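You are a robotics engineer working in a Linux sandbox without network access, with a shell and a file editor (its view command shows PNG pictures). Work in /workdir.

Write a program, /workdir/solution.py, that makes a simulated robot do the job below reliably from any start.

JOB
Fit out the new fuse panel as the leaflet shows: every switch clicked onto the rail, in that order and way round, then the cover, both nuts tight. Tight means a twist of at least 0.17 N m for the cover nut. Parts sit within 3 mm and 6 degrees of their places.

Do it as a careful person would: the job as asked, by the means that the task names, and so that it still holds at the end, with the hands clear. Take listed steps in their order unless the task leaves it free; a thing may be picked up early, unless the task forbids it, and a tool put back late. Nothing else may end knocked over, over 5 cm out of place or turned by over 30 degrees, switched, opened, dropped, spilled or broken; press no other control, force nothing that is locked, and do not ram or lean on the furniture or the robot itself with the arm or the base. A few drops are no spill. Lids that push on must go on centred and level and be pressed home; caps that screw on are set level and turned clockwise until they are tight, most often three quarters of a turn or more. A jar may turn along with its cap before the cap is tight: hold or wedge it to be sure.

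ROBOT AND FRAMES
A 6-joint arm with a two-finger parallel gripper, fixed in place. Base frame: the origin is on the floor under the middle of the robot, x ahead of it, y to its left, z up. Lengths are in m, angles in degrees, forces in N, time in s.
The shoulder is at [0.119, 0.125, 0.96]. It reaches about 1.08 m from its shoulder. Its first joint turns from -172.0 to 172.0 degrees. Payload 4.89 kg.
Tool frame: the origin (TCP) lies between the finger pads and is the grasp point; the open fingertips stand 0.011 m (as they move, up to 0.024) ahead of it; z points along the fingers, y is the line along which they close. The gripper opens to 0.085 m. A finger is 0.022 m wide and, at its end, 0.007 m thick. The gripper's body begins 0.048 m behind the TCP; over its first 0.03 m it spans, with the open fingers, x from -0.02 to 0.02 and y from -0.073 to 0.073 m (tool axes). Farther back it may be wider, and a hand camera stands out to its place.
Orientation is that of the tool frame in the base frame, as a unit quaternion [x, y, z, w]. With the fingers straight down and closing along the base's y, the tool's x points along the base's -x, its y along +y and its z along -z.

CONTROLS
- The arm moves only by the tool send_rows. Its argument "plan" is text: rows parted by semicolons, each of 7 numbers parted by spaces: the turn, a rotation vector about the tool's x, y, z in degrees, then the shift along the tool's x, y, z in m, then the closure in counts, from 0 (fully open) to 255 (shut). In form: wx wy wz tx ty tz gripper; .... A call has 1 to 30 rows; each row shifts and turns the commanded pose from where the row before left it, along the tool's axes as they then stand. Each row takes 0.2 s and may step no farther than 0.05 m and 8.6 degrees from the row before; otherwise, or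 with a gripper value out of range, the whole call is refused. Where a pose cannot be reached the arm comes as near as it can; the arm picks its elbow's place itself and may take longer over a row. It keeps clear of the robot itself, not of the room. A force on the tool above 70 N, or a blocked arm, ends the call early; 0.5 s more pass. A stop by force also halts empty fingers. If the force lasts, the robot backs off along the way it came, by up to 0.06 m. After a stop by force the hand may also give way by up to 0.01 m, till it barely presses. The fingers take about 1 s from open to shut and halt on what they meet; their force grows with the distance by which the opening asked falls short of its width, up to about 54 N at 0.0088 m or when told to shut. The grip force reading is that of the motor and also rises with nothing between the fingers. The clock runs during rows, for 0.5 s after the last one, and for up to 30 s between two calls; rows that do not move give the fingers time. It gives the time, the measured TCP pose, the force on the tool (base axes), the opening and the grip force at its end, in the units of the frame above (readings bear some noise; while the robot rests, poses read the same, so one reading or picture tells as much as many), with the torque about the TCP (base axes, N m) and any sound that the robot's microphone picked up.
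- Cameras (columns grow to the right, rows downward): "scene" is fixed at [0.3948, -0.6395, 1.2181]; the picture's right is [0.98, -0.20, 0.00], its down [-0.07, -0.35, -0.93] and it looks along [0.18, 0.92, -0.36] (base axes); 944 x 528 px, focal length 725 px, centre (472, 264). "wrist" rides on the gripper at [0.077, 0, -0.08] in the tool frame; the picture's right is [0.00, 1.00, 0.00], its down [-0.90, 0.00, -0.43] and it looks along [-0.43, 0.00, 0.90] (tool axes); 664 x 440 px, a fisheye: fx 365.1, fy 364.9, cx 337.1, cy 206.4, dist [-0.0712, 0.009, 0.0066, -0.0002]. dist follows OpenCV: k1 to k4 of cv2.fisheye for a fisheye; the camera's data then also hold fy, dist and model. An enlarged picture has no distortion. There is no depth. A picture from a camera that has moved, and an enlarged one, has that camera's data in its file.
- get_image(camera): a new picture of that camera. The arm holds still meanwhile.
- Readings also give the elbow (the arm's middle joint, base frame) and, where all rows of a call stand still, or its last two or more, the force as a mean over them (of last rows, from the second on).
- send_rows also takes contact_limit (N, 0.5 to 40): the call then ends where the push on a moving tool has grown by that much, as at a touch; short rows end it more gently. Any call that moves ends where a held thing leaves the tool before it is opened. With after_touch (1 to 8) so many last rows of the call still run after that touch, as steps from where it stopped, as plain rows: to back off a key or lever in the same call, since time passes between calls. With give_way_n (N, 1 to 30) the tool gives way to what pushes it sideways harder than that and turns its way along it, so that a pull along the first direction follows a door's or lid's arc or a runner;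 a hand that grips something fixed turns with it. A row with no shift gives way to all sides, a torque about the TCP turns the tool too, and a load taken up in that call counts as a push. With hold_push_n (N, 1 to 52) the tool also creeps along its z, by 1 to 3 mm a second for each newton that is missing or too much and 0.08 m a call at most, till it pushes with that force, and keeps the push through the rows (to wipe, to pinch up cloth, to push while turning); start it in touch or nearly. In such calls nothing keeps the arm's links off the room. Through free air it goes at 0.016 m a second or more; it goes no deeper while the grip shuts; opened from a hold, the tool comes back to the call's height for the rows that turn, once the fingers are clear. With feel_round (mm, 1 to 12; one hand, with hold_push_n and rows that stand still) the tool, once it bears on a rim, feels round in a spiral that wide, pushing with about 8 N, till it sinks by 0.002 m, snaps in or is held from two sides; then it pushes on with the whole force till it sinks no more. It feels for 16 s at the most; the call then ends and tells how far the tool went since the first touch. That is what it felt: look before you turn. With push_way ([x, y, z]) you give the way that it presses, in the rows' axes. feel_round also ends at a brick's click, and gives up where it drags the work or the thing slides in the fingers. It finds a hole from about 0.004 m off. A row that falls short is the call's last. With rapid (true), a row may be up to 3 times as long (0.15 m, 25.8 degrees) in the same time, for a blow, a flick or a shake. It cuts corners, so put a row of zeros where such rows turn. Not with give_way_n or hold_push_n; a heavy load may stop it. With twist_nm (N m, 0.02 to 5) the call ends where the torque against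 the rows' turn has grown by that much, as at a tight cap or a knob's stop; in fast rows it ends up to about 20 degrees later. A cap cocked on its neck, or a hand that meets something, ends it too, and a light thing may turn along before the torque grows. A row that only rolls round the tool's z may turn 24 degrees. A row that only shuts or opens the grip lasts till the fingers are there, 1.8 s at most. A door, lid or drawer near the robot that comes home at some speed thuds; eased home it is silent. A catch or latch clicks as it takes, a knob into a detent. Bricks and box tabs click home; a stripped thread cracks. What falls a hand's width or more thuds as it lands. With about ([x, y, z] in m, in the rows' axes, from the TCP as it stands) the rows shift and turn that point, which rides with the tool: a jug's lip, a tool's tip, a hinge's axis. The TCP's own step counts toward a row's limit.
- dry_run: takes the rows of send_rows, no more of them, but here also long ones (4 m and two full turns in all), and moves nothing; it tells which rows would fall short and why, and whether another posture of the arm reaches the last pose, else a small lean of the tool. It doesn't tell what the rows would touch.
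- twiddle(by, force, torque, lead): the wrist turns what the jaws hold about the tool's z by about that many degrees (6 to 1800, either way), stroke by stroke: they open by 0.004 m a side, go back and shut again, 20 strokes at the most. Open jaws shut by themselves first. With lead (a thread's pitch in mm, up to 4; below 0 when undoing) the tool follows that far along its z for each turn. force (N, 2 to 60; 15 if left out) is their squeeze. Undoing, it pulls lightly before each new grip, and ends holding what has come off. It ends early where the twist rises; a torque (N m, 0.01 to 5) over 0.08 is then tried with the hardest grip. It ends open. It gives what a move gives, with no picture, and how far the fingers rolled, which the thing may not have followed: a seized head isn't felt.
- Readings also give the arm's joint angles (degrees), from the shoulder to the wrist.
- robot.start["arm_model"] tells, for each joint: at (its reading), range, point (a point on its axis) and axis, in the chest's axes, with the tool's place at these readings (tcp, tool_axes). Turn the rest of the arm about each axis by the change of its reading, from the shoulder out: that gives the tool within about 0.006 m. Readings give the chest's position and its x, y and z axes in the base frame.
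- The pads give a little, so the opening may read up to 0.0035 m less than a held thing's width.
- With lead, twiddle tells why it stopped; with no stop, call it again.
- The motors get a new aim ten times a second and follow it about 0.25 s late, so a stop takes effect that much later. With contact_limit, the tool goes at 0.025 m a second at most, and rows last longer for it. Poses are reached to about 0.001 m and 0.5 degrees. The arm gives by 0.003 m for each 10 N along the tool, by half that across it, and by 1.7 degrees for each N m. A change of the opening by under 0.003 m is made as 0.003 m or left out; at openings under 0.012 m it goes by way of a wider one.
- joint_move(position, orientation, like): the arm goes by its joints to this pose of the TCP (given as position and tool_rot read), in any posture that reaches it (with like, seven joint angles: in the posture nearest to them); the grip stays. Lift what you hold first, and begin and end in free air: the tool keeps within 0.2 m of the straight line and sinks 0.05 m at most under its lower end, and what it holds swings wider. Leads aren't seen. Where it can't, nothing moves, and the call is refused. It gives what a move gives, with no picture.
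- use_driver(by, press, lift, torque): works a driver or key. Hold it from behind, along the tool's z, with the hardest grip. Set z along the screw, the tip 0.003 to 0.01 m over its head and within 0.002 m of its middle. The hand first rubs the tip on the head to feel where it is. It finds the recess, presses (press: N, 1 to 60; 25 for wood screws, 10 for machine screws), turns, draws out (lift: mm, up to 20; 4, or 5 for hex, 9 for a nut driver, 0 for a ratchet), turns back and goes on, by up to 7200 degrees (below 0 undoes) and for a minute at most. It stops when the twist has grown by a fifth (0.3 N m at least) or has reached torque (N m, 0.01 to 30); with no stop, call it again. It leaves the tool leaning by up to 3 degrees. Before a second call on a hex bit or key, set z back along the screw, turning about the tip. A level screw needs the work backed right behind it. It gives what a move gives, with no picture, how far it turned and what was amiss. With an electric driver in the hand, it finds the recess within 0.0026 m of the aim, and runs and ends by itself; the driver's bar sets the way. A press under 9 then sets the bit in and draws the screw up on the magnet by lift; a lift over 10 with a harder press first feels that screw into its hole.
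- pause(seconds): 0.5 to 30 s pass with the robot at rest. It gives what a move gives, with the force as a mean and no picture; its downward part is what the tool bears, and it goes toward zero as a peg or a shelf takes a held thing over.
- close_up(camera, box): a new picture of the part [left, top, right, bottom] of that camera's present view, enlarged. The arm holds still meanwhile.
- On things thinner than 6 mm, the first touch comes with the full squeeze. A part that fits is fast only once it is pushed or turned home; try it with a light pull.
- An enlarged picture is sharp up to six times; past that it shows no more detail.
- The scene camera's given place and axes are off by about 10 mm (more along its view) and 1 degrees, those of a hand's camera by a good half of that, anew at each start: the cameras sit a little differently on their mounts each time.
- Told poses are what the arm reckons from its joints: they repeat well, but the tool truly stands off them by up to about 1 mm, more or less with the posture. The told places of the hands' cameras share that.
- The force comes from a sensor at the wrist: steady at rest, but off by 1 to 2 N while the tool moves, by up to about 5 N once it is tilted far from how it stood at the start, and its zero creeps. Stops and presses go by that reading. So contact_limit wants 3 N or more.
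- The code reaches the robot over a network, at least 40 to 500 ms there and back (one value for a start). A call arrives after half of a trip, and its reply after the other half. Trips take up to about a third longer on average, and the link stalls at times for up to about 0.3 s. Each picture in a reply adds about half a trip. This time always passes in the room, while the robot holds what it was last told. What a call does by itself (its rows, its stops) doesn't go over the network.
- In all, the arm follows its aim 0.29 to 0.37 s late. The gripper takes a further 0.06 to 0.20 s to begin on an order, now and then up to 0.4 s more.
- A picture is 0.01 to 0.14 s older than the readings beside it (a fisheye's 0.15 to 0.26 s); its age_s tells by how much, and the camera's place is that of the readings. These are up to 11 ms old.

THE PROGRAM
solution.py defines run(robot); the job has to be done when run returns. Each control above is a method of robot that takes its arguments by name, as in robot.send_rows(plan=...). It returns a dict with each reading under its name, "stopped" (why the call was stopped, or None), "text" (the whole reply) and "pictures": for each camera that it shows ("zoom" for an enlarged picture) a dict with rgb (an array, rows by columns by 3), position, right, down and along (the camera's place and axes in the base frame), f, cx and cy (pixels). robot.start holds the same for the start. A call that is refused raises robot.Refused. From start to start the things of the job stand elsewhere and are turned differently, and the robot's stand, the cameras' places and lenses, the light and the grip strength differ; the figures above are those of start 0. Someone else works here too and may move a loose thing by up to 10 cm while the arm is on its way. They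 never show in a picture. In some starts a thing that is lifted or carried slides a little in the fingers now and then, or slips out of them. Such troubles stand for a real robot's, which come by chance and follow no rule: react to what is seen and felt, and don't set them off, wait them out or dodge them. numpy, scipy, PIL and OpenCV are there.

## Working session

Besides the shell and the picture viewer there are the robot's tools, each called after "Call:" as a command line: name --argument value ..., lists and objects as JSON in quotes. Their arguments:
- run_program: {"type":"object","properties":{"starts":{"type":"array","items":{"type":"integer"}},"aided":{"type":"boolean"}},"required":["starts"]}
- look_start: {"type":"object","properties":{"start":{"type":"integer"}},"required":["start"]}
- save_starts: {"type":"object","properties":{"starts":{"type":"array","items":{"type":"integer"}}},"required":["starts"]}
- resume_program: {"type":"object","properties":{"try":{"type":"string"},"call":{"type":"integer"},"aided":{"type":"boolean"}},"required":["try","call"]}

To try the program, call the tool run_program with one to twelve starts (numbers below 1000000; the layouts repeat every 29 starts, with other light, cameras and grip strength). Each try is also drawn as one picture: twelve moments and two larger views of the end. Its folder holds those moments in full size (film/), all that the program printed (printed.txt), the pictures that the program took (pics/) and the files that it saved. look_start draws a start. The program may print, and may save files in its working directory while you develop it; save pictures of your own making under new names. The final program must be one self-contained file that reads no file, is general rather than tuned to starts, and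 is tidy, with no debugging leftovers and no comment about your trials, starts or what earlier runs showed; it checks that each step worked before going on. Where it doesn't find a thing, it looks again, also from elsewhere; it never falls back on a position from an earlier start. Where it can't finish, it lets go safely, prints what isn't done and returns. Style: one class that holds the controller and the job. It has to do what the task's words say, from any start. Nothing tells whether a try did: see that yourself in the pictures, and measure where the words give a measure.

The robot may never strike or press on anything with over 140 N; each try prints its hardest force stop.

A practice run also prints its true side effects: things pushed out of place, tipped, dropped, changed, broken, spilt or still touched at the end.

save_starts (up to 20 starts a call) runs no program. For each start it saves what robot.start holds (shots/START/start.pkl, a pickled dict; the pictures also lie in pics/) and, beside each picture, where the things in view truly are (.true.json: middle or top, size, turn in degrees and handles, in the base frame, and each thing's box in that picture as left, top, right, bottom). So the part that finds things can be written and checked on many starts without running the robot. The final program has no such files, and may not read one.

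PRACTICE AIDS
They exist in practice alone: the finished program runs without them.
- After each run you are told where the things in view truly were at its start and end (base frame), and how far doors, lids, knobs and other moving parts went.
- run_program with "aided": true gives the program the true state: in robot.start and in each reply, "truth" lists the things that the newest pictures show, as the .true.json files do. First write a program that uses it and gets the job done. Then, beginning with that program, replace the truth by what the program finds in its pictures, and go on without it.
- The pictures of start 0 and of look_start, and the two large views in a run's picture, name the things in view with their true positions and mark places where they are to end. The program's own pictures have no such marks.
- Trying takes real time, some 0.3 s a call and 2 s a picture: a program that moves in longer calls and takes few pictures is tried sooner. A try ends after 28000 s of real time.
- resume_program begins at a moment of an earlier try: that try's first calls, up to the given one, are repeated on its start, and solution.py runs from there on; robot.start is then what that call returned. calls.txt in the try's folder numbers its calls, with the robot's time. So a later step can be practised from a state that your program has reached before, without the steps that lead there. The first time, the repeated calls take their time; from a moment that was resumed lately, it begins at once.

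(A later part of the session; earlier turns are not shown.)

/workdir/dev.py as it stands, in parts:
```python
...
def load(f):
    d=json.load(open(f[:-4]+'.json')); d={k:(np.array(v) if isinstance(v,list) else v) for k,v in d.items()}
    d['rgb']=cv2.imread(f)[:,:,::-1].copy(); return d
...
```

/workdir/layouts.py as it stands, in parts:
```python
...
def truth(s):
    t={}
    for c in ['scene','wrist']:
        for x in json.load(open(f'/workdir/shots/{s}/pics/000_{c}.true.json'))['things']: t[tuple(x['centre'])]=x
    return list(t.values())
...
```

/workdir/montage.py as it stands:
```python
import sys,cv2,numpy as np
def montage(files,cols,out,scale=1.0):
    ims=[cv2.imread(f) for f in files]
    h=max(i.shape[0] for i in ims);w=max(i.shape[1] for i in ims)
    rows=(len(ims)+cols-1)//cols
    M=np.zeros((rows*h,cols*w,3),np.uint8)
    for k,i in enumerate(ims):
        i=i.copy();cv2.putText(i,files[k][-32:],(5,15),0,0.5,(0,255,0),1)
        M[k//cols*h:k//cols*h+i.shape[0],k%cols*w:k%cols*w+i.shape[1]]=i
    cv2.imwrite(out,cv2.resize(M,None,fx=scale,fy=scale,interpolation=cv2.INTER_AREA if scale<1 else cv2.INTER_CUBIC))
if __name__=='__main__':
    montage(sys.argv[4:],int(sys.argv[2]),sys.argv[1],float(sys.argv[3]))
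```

View /workdir/tmp/a.png

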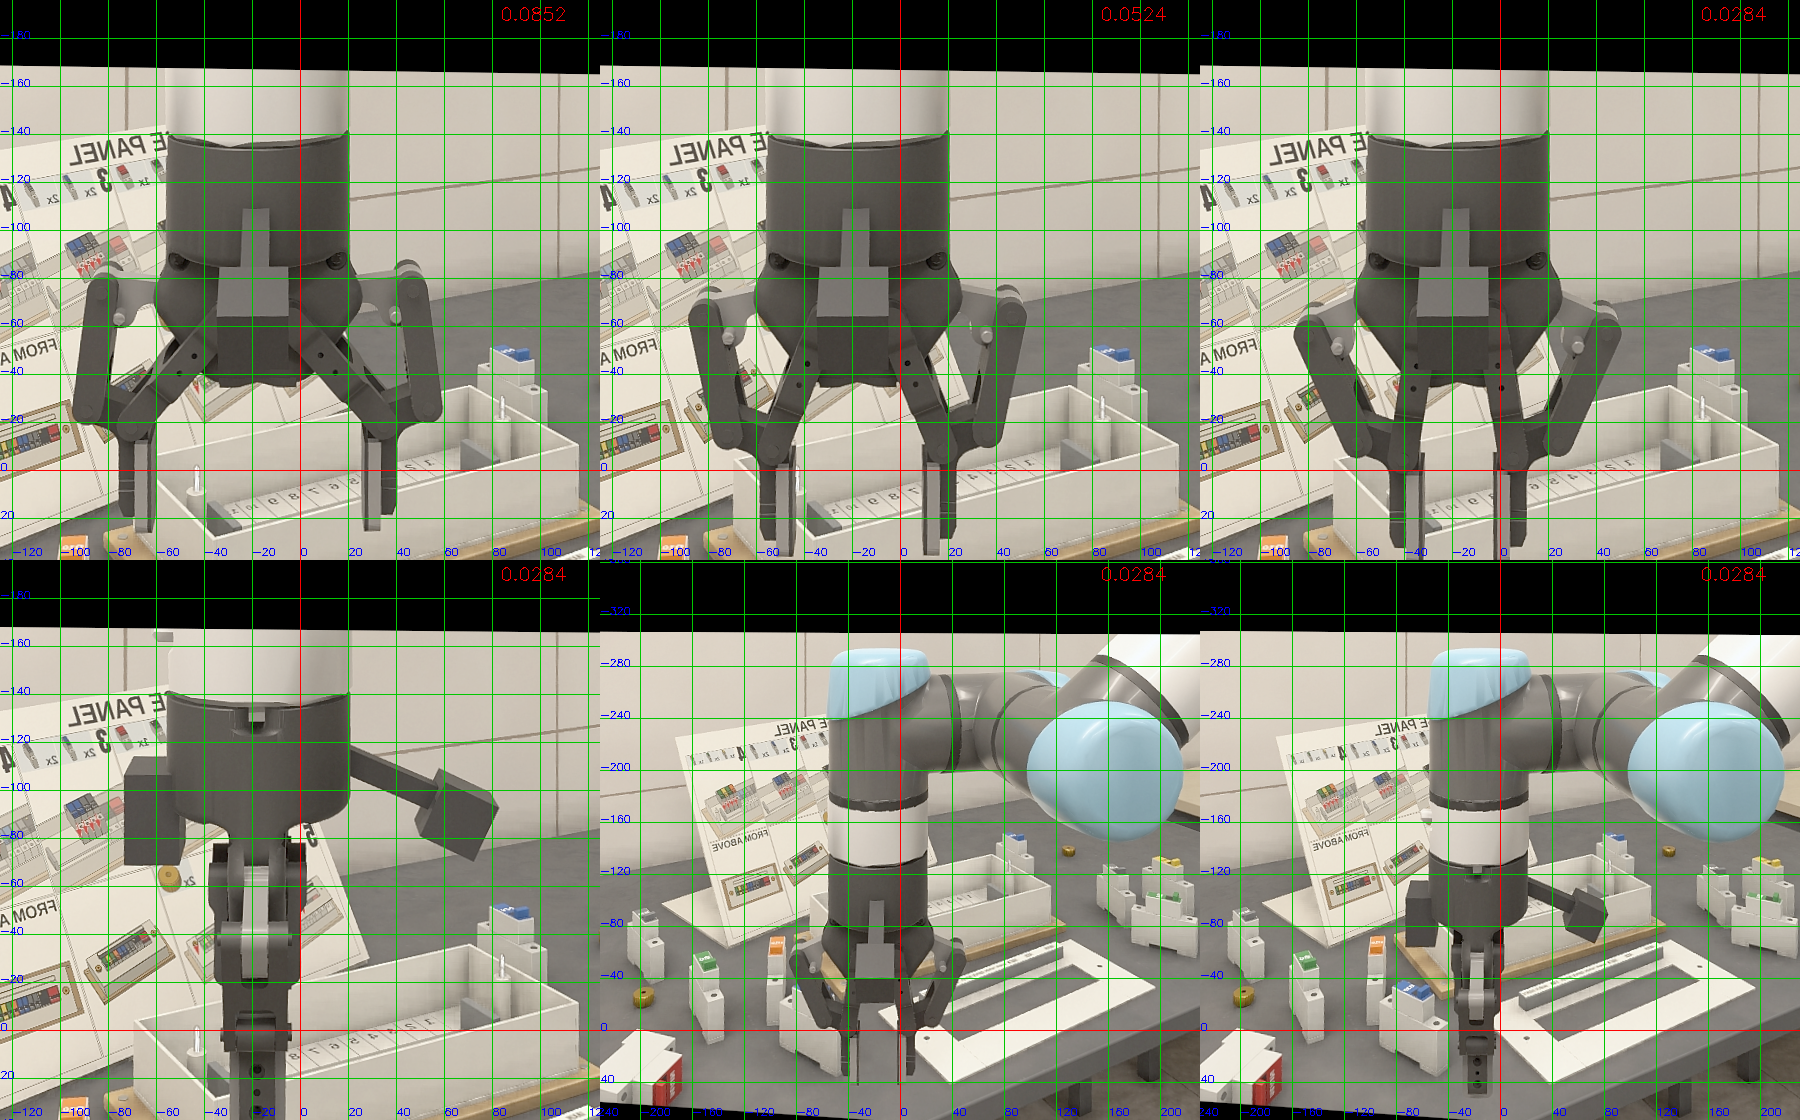

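```bash
mkdir -p /workdir/src; cd /workdir/src; cat > a_geom.py <<'E'
"""Fits out the fuse panel: ten switches onto the rail, the cover, two nuts.

Lengths are in mm, angles in degrees, forces in N. A pose is a 4 x 4 matrix in the base frame.
A block is the matrix that maps the cube [-1, 1]^3 onto a box; solids are stacks of blocks.
"""
from itertools import product
from types import SimpleNamespace

import cv2
import numpy as np
from numpy.linalg import inv, norm
from scipy.optimize import linear_sum_assignment
from scipy.spatial.transform import Rotation


# ---------------------------------------------------------------- geometry

def shift(x=0.0, y=0.0, z=0.0):
    pose = np.eye(4)
    pose[:3, 3] = x, y, z
    return pose


def turn(x=0.0, y=0.0, z=0.0):
    """The pose of a rotation vector."""
    pose = np.eye(4)
    pose[:3, :3] = cv2.Rodrigues(np.radians([x, y, z]))[0]
    return pose


def screw(six):
    """The pose of a shift and a rotation vector."""
    return shift(*six[:3]) @ turn(*six[3:])


def unscrew(pose):
    return np.r_[pose[:3, 3], Rotation.from_matrix(pose[:3, :3]).as_rotvec(degrees=True)]


def place(pose, points):
    return np.asarray(points, float) @ pose[:3, :3].T + pose[:3, 3]


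def heading(vector):
    return np.degrees(np.arctan2(vector[1], vector[0]))


def wrap(angle):
    return (angle + 180) % 360 - 180


def block(x0, x1, y0, y1, z0, z1):
    size = np.abs([x1 - x0, y1 - y0, z1 - z0, 2]) / 2
    return shift((x0 + x1) / 2, (y0 + y1) / 2, (z0 + z1) / 2) @ np.diag(size)


def beam(start, end, side, radius):
    """The block round a link from start to end; side is a unit vector across it."""
    along = (end - start) / norm(end - start)
    box = shift(*(start + end) / 2)
    box[:3, :3] = np.c_[along * (norm(end - start) / 2 + radius), side * radius,
                        np.cross(along, side) * radius]
    return box


def corners(blocks):
    cube = np.array(list(product((-1, 1), (-1, 1), (-1, 1), (1,))), float)
    return (cube @ blocks.transpose(0, 2, 1))[..., :3].reshape(-1, 3)


def clearance(these, those, enough=60.0):
    """The smallest gap between two solids, by separating axes; below zero where they overlap."""
    extent = [np.abs(solid[:, :3, :3]).sum(2) for solid in (these, those)]
    apart = np.abs(these[:, None, :3, 3] - those[None, :, :3, 3]) - extent[0][:, None] - extent[1]
    i, j = np.nonzero(apart.max(2) < enough)
    if not len(i):
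        return enough
    a, b = these[i, :3, :3], those[j, :3, :3]
    ua, ub = a.transpose(0, 2, 1), b.transpose(0, 2, 1)
    axes = np.concatenate([ua, ub, np.cross(ua[:, :, None], ub[:, None]).reshape(-1, 9, 3)], 1)
    axes /= norm(axes, axis=2, keepdims=True) + 1e-9
    between = np.abs(axes @ (these[i, :3, 3] - those[j, :3, 3])[..., None])[..., 0]
    gap = between - np.abs(axes @ a).sum(2) - np.abs(axes @ b).sum(2)
    gap[norm(axes, axis=2) < 0.5] = -np.inf
    return min(enough, gap.max(1).min())


def hidden(points, eye, blocks, skin=0.25):
    """Which points the blocks hide from the eye; a point on a block's own edge isn't hidden."""
    if not len(blocks):
        return np.zeros(len(points), bool)
    back = inv(blocks)
    limit = (1 - skin / norm(blocks[:, :3, :3], axis=1))[:, None]
    start = points @ back[:, :3, :3].transpose(0, 2, 1) + back[:, None, :3, 3]
    way = (back[:, :3, :3] @ eye + back[:, :3, 3])[:, None] - start + 1e-12
    a, b = (-limit - start) / way, (limit - start) / way
    enter, leave = np.minimum(a, b).max(2), np.maximum(a, b).min(2)
    return (np.minimum(leave, 1) > np.maximum(enter, 0)).any(0)


# ---------------------------------------------------------------- the robot

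DOWN = turn(y=180)                                   # fingers down, closing along y
CAMERA = shift(77, 0, -80) @ turn(y=-25.4) @ turn(z=90)
SHOULDER = np.array([60.0, 0.0, 960.0])
UPPER_ARM, FOREARM, WRIST_SIDE, WRIST_AHEAD, HAND_LENGTH = 425.0, 392.2, 133.5, 100.0, 242.0
ROLL_LIMIT = 171.0
WIDEST = 85.0


def fingertip(opening):
    """How far the fingertips stand ahead of the TCP."""
    return np.interp(opening, (0, 28, 40, 52, 64, 75, 85), (24, 23.7, 22.6, 20.7, 18, 14.8, 11))


def hand_blocks(opening):
    half, tip = opening / 2, fingertip(opening)
    blocks = []
    for side in (-1, 1):
        for width, inner, outer, far, near in ((11, 0, 7, 38, 0), (8, 0, 14, 38, 5),
                                               (15, 0, 21, 46, 29), (18, -8, 34, 66, 42)):
            blocks.append(block(-width, width, side * (half + inner), side * (half + outer),
                                tip - far, tip - near))
    wide = 64 + opening / 7
    return np.array(blocks + [block(-20, 20, -wide, wide, -100, -48),
                              block(-39, 39, -39, 39, -300, -98),
                              block(-57, -30, -20, 20, -128, -83),
                              block(38, 103, -16, 16, -130, -82)])


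def posture(tool):
    """The last joint's angle and the links' blocks for a tool pose; None if it is out of reach."""
    wrist = tool[:3, 3] - HAND_LENGTH * tool[:3, 2] - SHOULDER
    if norm(wrist[:2]) < 2 * WRIST_SIDE:
        return None
    pan = np.arctan2(wrist[1], wrist[0]) - np.arcsin(WRIST_SIDE / norm(wrist[:2]))
    out, side = np.array([np.cos(pan), np.sin(pan), 0]), np.array([-np.sin(pan), np.cos(pan), 0])
    ahead = np.cross(tool[:3, 2], side)
    if norm(ahead) < 0.35:
        return None
    ahead /= norm(ahead)
    knee = wrist - WRIST_AHEAD * ahead
    end = knee - WRIST_SIDE * side
    if not 250 < norm(end) < 803 or ahead @ out < 0.2:
        return None
    roll = np.degrees(np.arctan2(tool[:3, 0] @ np.cross(ahead, tool[:3, 2]), -tool[:3, 0] @ ahead))
    if abs(roll) > ROLL_LIMIT + 2:
        return None
    rise = np.arctan2(end[2], end @ out) + np.arccos(
        (UPPER_ARM ** 2 + end @ end - FOREARM ** 2) / (2 * UPPER_ARM * norm(end)))
    elbow = UPPER_ARM * (np.cos(rise) * out + [0, 0, np.sin(rise)])
    links = [beam(elbow, end, side, 58), beam(end, knee, ahead, 45), beam(knee, wrist, side, 42)]
    return SimpleNamespace(roll=roll, stretch=norm(end), links=shift(*SHOULDER) @ np.array(links))


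def lean_and_yaw(tool):
    """Splits a tool pose into a lean (a level rotation vector) and a yaw of the hanging tool."""
    axis = np.cross([0, 0, -1], tool[:3, 2])
    lean = axis / (norm(axis) + 1e-12) * np.degrees(np.arctan2(norm(axis), -tool[2, 2]))
    return lean, heading((turn(*-lean) @ tool @ DOWN)[:3, 0])


def glide(start, goal, step=45.0):
    """Reachable poses on the straight way to the goal, turning as the last joint allows."""
    (lean0, yaw0), (lean1, yaw1) = lean_and_yaw(start), lean_and_yaw(goal)
    move, short = goal[:3, 3] - start[:3, 3], wrap(yaw1 - yaw0)
    for swing in (short, short - np.copysign(360, short)):
        count = int(max(norm(move) / step, np.hypot(norm(lean1 - lean0), swing) / 7.5)) + 1
        poses = [shift(*start[:3, 3] + t * move) @ turn(*lean0 + t * (lean1 - lean0))
                 @ turn(z=yaw0 + t * swing) @ DOWN for t in np.arange(1, count + 1) / count]
        arms = [posture(pose) for pose in poses]
        if all(arms):
            rolls = [arm.roll for arm in [posture(start)] + arms if arm]
            if np.abs(np.diff(rolls)).max(initial=0) < 90:
                return poses
    return None


def viewpoint(target, distance, yaw, slant):
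    """The tool pose whose camera looks at the target, slant off the vertical."""
    eye = shift(*target) @ turn(z=yaw) @ DOWN @ turn(y=-slant) @ turn(z=90) @ shift(z=-distance)
    return eye @ inv(CAMERA)
E
cat > ../tmp/t.py <<'E'
exec(open('/workdir/src/a_geom.py').read())
import pickle
for s in [0,13]:
    d=pickle.load(open(f'/workdir/shots/{s}/start.pkl','rb'))
    T=shift(*np.array(d['position'])*1000); T[:3,:3]=Rotation.from_quat(d['tool_rot']).as_matrix()
    a=posture(T); print(a.roll,d['joint angles'],a.stretch,a.links[:,:3,3],d['elbow'])
    p=d['pictures']['wrist']; print(np.round(T@CAMERA,3),p['right'],p['down'],p['along'],p['position'])
print(np.round(viewpoint([600,0,740],400,0,25.4),2))
print(np.round(viewpoint([600,0,740],400,0,0),2))
import time
h=hand_blocks(50); w=np.array([shift(*np.random.randn(3)*200)@turn(z=30)@block(-10,10,-40,40,0,70) for i in range(60)])
t=time.time()
for i in range(100): c=clearance(h,w,20)
print(c,(time.time()-t)/100); t=time.time()
for i in range(100): posture(T)
print((time.time()-t)/100)
E
python3 ../tmp/t.py
```

```text
-25.349306476218466 [-25.4, 7.4, 0.0, 90.3, 97.7, 90.0, -25.4] 576.7478288641257 [[ 284.85755507 -106.52672934 1355.30678582]
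 [ 489.06663029 -129.40934501 1329.11877329]
 [ 562.83036847  -90.49321387 1329.20914465]] [0.1121, -0.017, 1.3809]
[[-0.000000e+00  9.020000e-01  4.310000e-01  5.313400e+02]
 [ 1.000000e+00  0.000000e+00  0.000000e+00 -1.119000e+02]
 [-0.000000e+00  4.310000e-01 -9.020000e-01  1.167146e+03]
 [ 0.000000e+00  0.000000e+00  0.000000e+00  1.000000e+00]] [-1.e-04  1.e+00  3.e-04] [ 0.9025 -0.      0.4307] [ 4.307e-01  3.000e-04 -9.025e-01] [ 0.5313 -0.1117  1.167 ]
53.27560027499701 [53.2, 12.7, 0.0, 83.7, 96.4, 90.0, 53.2] 609.1469294636389 [[ 232.26718787  230.90887695 1352.92796715]
 [ 295.30487806  427.03362694 1331.2       ]
 [ 271.70167333  507.02394652 1331.2       ]] [0.1099, 0.079, 1.3751]
[[-0.0000e+00  9.0300e-01  4.2900e-01  2.2460e+02]
 [ 1.0000e+00  0.0000e+00  0.0000e+00  5.4710e+02]
 [-0.0000e+00  4.2900e-01 -9.0300e-01  1.1692e+03]
 [ 0.0000e+00  0.0000e+00  0.0000e+00  1.0000e+00]] [-0.      1.      0.0015] [ 9.015e-01 -6.000e-04  4.329e-01] [ 0.4329  0.0013 -0.9015] [0.2247 0.5472 1.1687]
[[-1.00000e+00  0.00000e+00  0.00000e+00  5.05430e+02]
 [-0.00000e+00  1.00000e+00 -0.00000e+00 -0.00000e+00]
 [ 0.00000e+00 -0.00000e+00 -1.00000e+00  1.02133e+03]
 [ 0.00000e+00  0.00000e+00  0.00000e+00  1.00000e+00]]
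[[-9.00000e-01  0.00000e+00 -4.30000e-01  6.35240e+02]
 [-0.00000e+00  1.00000e+00 -0.00000e+00 -0.00000e+00]
 [ 4.30000e-01 -0.00000e+00 -9.00000e-01  1.03471e+03]
 [ 0.00000e+00  0.00000e+00  0.00000e+00  1.00000e+00]]
-11.010487306295829 0.00011945724487304688
0.00017910242080688477
```

```bash
cd /workdir; cat > solution.py <<'E'
import sys,pickle; sys.path.insert(0,'/workdir')
exec(open('/workdir/src/a_geom.py').read())
class M:
    def __init__(s,robot):
        s.robot=robot; s.note(robot.start); s.aim=s.tool; s.views=[]; s.truth={}
    def note(s,r):
        s.last=r; s.tool=shift(*np.array(r['position'])*1000); s.tool[:3,:3]=Rotation.from_quat(r['tool_rot']).as_matrix()
    def go(s,goal):
        poses=glide(s.aim,goal)
        if poses is None: print('no way'); return False
        poses+= [goal]*2
        for i in range(0,len(poses),30):
            rows=[]
            for p in poses[i:i+30]:
                d=unscrew(inv(s.aim)@p); s.aim=p
                rows.append('%.4f %.4f %.4f %.6f %.6f %.6f 0'%(*d[3:],*d[:3]/1000))
            s.note(s.robot.send_rows(plan='; '.join(rows)))
        e=unscrew(inv(goal)@s.tool)
        if norm(e)>2 or s.last['stopped']: print('err',e.round(1),s.last['stopped'])
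        return True
    def snap(s,tag,box):
        r=s.robot.close_up(camera='wrist',box=box); p=r['pictures']['zoom']
        for t in r.get('truth',[]): s.truth[tuple(t['centre'])]=t
        s.views.append(dict(tag=tag,pic=p,tool=s.tool,opening=s.last['grip_width']*1000))
    def best(s,target,dist,yaws,slants):
        for sl in slants:
            for y in yaws:
                T=viewpoint(target,dist,y,sl)
                if posture(T) and glide(s.aim,T): return T
def run(robot):
    m=M(robot); z=740
    m.go(shift(z=60)@m.aim)
    for h in (25,):
        t=SHOULDER*[1,1,0]+[620*np.cos(np.radians(h)),620*np.sin(np.radians(h)),z]
        m.go(m.best(t,560,[h+135,h-135],[0])); m.snap('over',[112,0,552,440])
        m.go(m.best(t,560,[h+135,h-135],[22])); m.snap('over',[112,0,552,440])
    c=[t for t in m.truth.values() if 'panel cover' in t['name']][0]
    B=shift(*np.array(c['centre'][:2])*1000,z)@turn(z=-45)@shift(y=185)
    for yaw,sl in [(180,0),(180,35),(135,15),(90,5),(45,15),(0,35),(0,0),(-45,15)]:
        T=viewpoint(place(B,[0,0,50]),290,-45+yaw,sl)
        if posture(T) and m.go(T): m.snap('cal',[132,6,532,406])
        else: print('skip',yaw,sl)
    for x,y in [(-400,-100),(-400,130),(-180,130),(-180,-100),(180,-100),(200,130),(430,130),(430,-100)]:
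        t=place(B,[x,y,0]); h=heading(t-SHOULDER)
        T=m.best(t,420,[h+135,h+150,h+90],[0,10,-10,-20,-30])
        if T is not None and m.go(T): m.snap('sur',[132,6,532,406])
        else: print('skip',x,y)
    pickle.dump((m.views,list(m.truth.values())),open('data.pkl','wb'))
E
```

```text
(no output)
```

Call:
run_program --starts '[13]' --aided true

```text
start 13: the program ran to its end; ended at 60 s after 34 calls; force stops 0; side effects: none; picture: runs/014_start13/film.png
truly, at the start (base frame, m): fuse panel cover middle [0.65, 0.255, 0.749], turned -44.0 degrees; main switch middle [1.019, -0.021, 0.758], turned 130.0 degrees; earth trip switch middle [0.398, 0.621, 0.758], turned 88.0 degrees; grey breaker middle [0.529, 0.539, 0.779], turned -35.0 degrees; grey breaker middle [1.068, 0.145, 0.779], turned -16.0 degrees; blue breaker middle [0.788, 0.095, 0.779], turned -35.0 degrees; blue breaker middle [0.612, 0.706, 0.779], turned -70.0 degrees; orange breaker middle [0.922, 0.105, 0.779], turned -64.0 degrees; green breaker middle [0.538, 0.446, 0.779], turned -26.0 degrees; yellow breaker middle [0.397, 0.503, 0.779], turned -44.0 degrees; green breaker middle [0.993, 0.199, 0.779], turned -28.0 degrees; cover nut middle [0.408, 0.451, 0.747], turned -69.0 degrees; cover nut middle [0.895, 0.013, 0.747], turned 90.0 degrees
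truly, at the end (base frame, m): fuse panel cover middle [0.65, 0.255, 0.749], turned -44.0 degrees; main switch middle [1.019, -0.021, 0.758], turned 130.0 degrees; earth trip switch middle [0.398, 0.621, 0.758], turned 88.0 degrees; grey breaker middle [0.529, 0.539, 0.779], turned -35.0 degrees; grey breaker middle [1.068, 0.145, 0.779], turned -16.0 degrees; blue breaker middle [0.788, 0.095, 0.779], turned -35.0 degrees; blue breaker middle [0.612, 0.706, 0.779], turned -70.0 degrees; orange breaker middle [0.922, 0.105, 0.779], turned -64.0 degrees; green breaker middle [0.538, 0.446, 0.779], turned -26.0 degrees; yellow breaker middle [0.397, 0.503, 0.779], turned -44.0 degrees; green breaker middle [0.993, 0.199, 0.779], turned -28.0 degrees; cover nut middle [0.408, 0.451, 0.747], turned -69.0 degrees; cover nut middle [0.895, 0.013, 0.747], turned 90.0 degrees
skip 90 5
skip 0 0
```

```bash
cd /workdir; d=$(ls -d runs/*_start13 | tail -1); python3 montage.py tmp/a.png 5 0.58 $d/pics/*zoom.png
```

```text
(no output)
```

View /workdir/tmp/a.png

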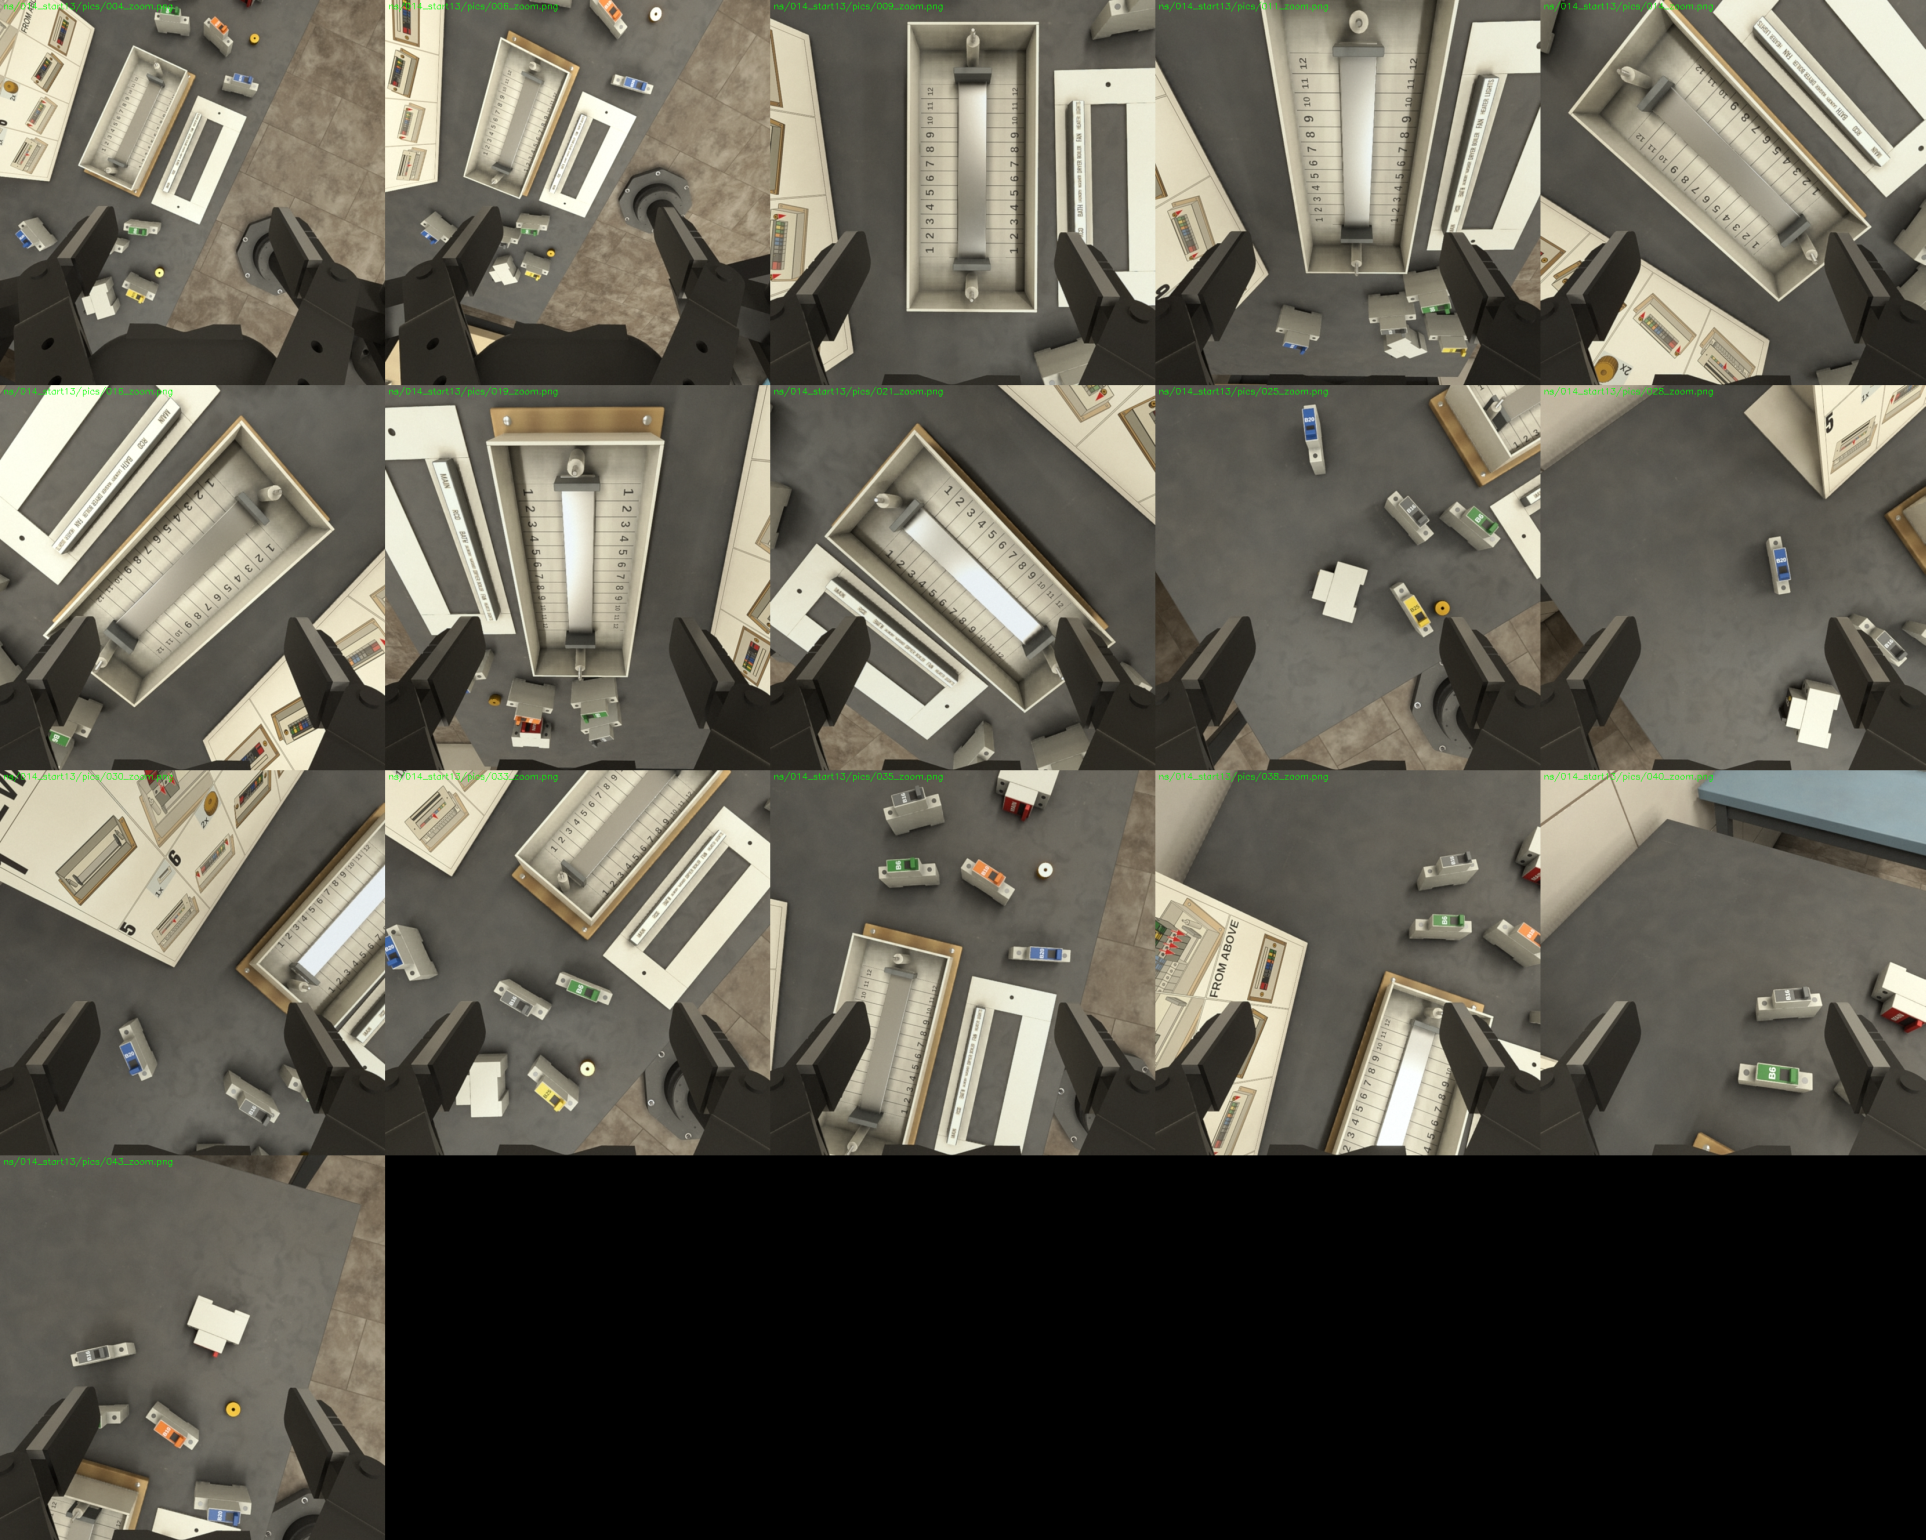

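```bash
cd /workdir; python3 - <<'E'
s=open('solution.py').read()
i=s.index('def run(robot):')
s=s[:i]+'''def run(robot):
    m=M(robot); z=740
    m.go(shift(z=max(0,1110-m.aim[2,3]))@m.aim)
    for r,h in [(500,-12),(500,14),(500,40),(500,66),(800,64),(800,45),(800,26),(800,7),(800,-12)]:
        t=SHOULDER*[1,1,0]+[r*np.cos(np.radians(h)),r*np.sin(np.radians(h)),z]
        T=m.best(t,490,[h+150],[0,5,10,15])
        if T is not None and m.go(T): m.snap('sur',[132,0,532,400])
        else: print('skip',r,h)
    c=[t for t in m.truth.values() if 'panel cover' in t['name']][0]
    B=shift(*np.array(c['centre'][:2])*1000,z)@turn(z=-45)@shift(y=185)
    m.go(m.best(place(B,[0,0,0]),490,[135+20],[0,5,10,15]))
    for yaw,sl in [(-135,0),(180,0),(180,35),(135,15),(90,30),(45,15),(0,35),(-45,15)]:
        T=viewpoint(place(B,[0,0,50]),290,-45+yaw,sl)
        if posture(T) and m.go(T): m.snap('cal',[132,6,532,406])
        else: print('skip',yaw,sl)
    pickle.dump((m.views,list(m.truth.values())),open('data.pkl','wb'))
'''
open('solution.py','w').write(s)
E
```

```text
(no output)
```

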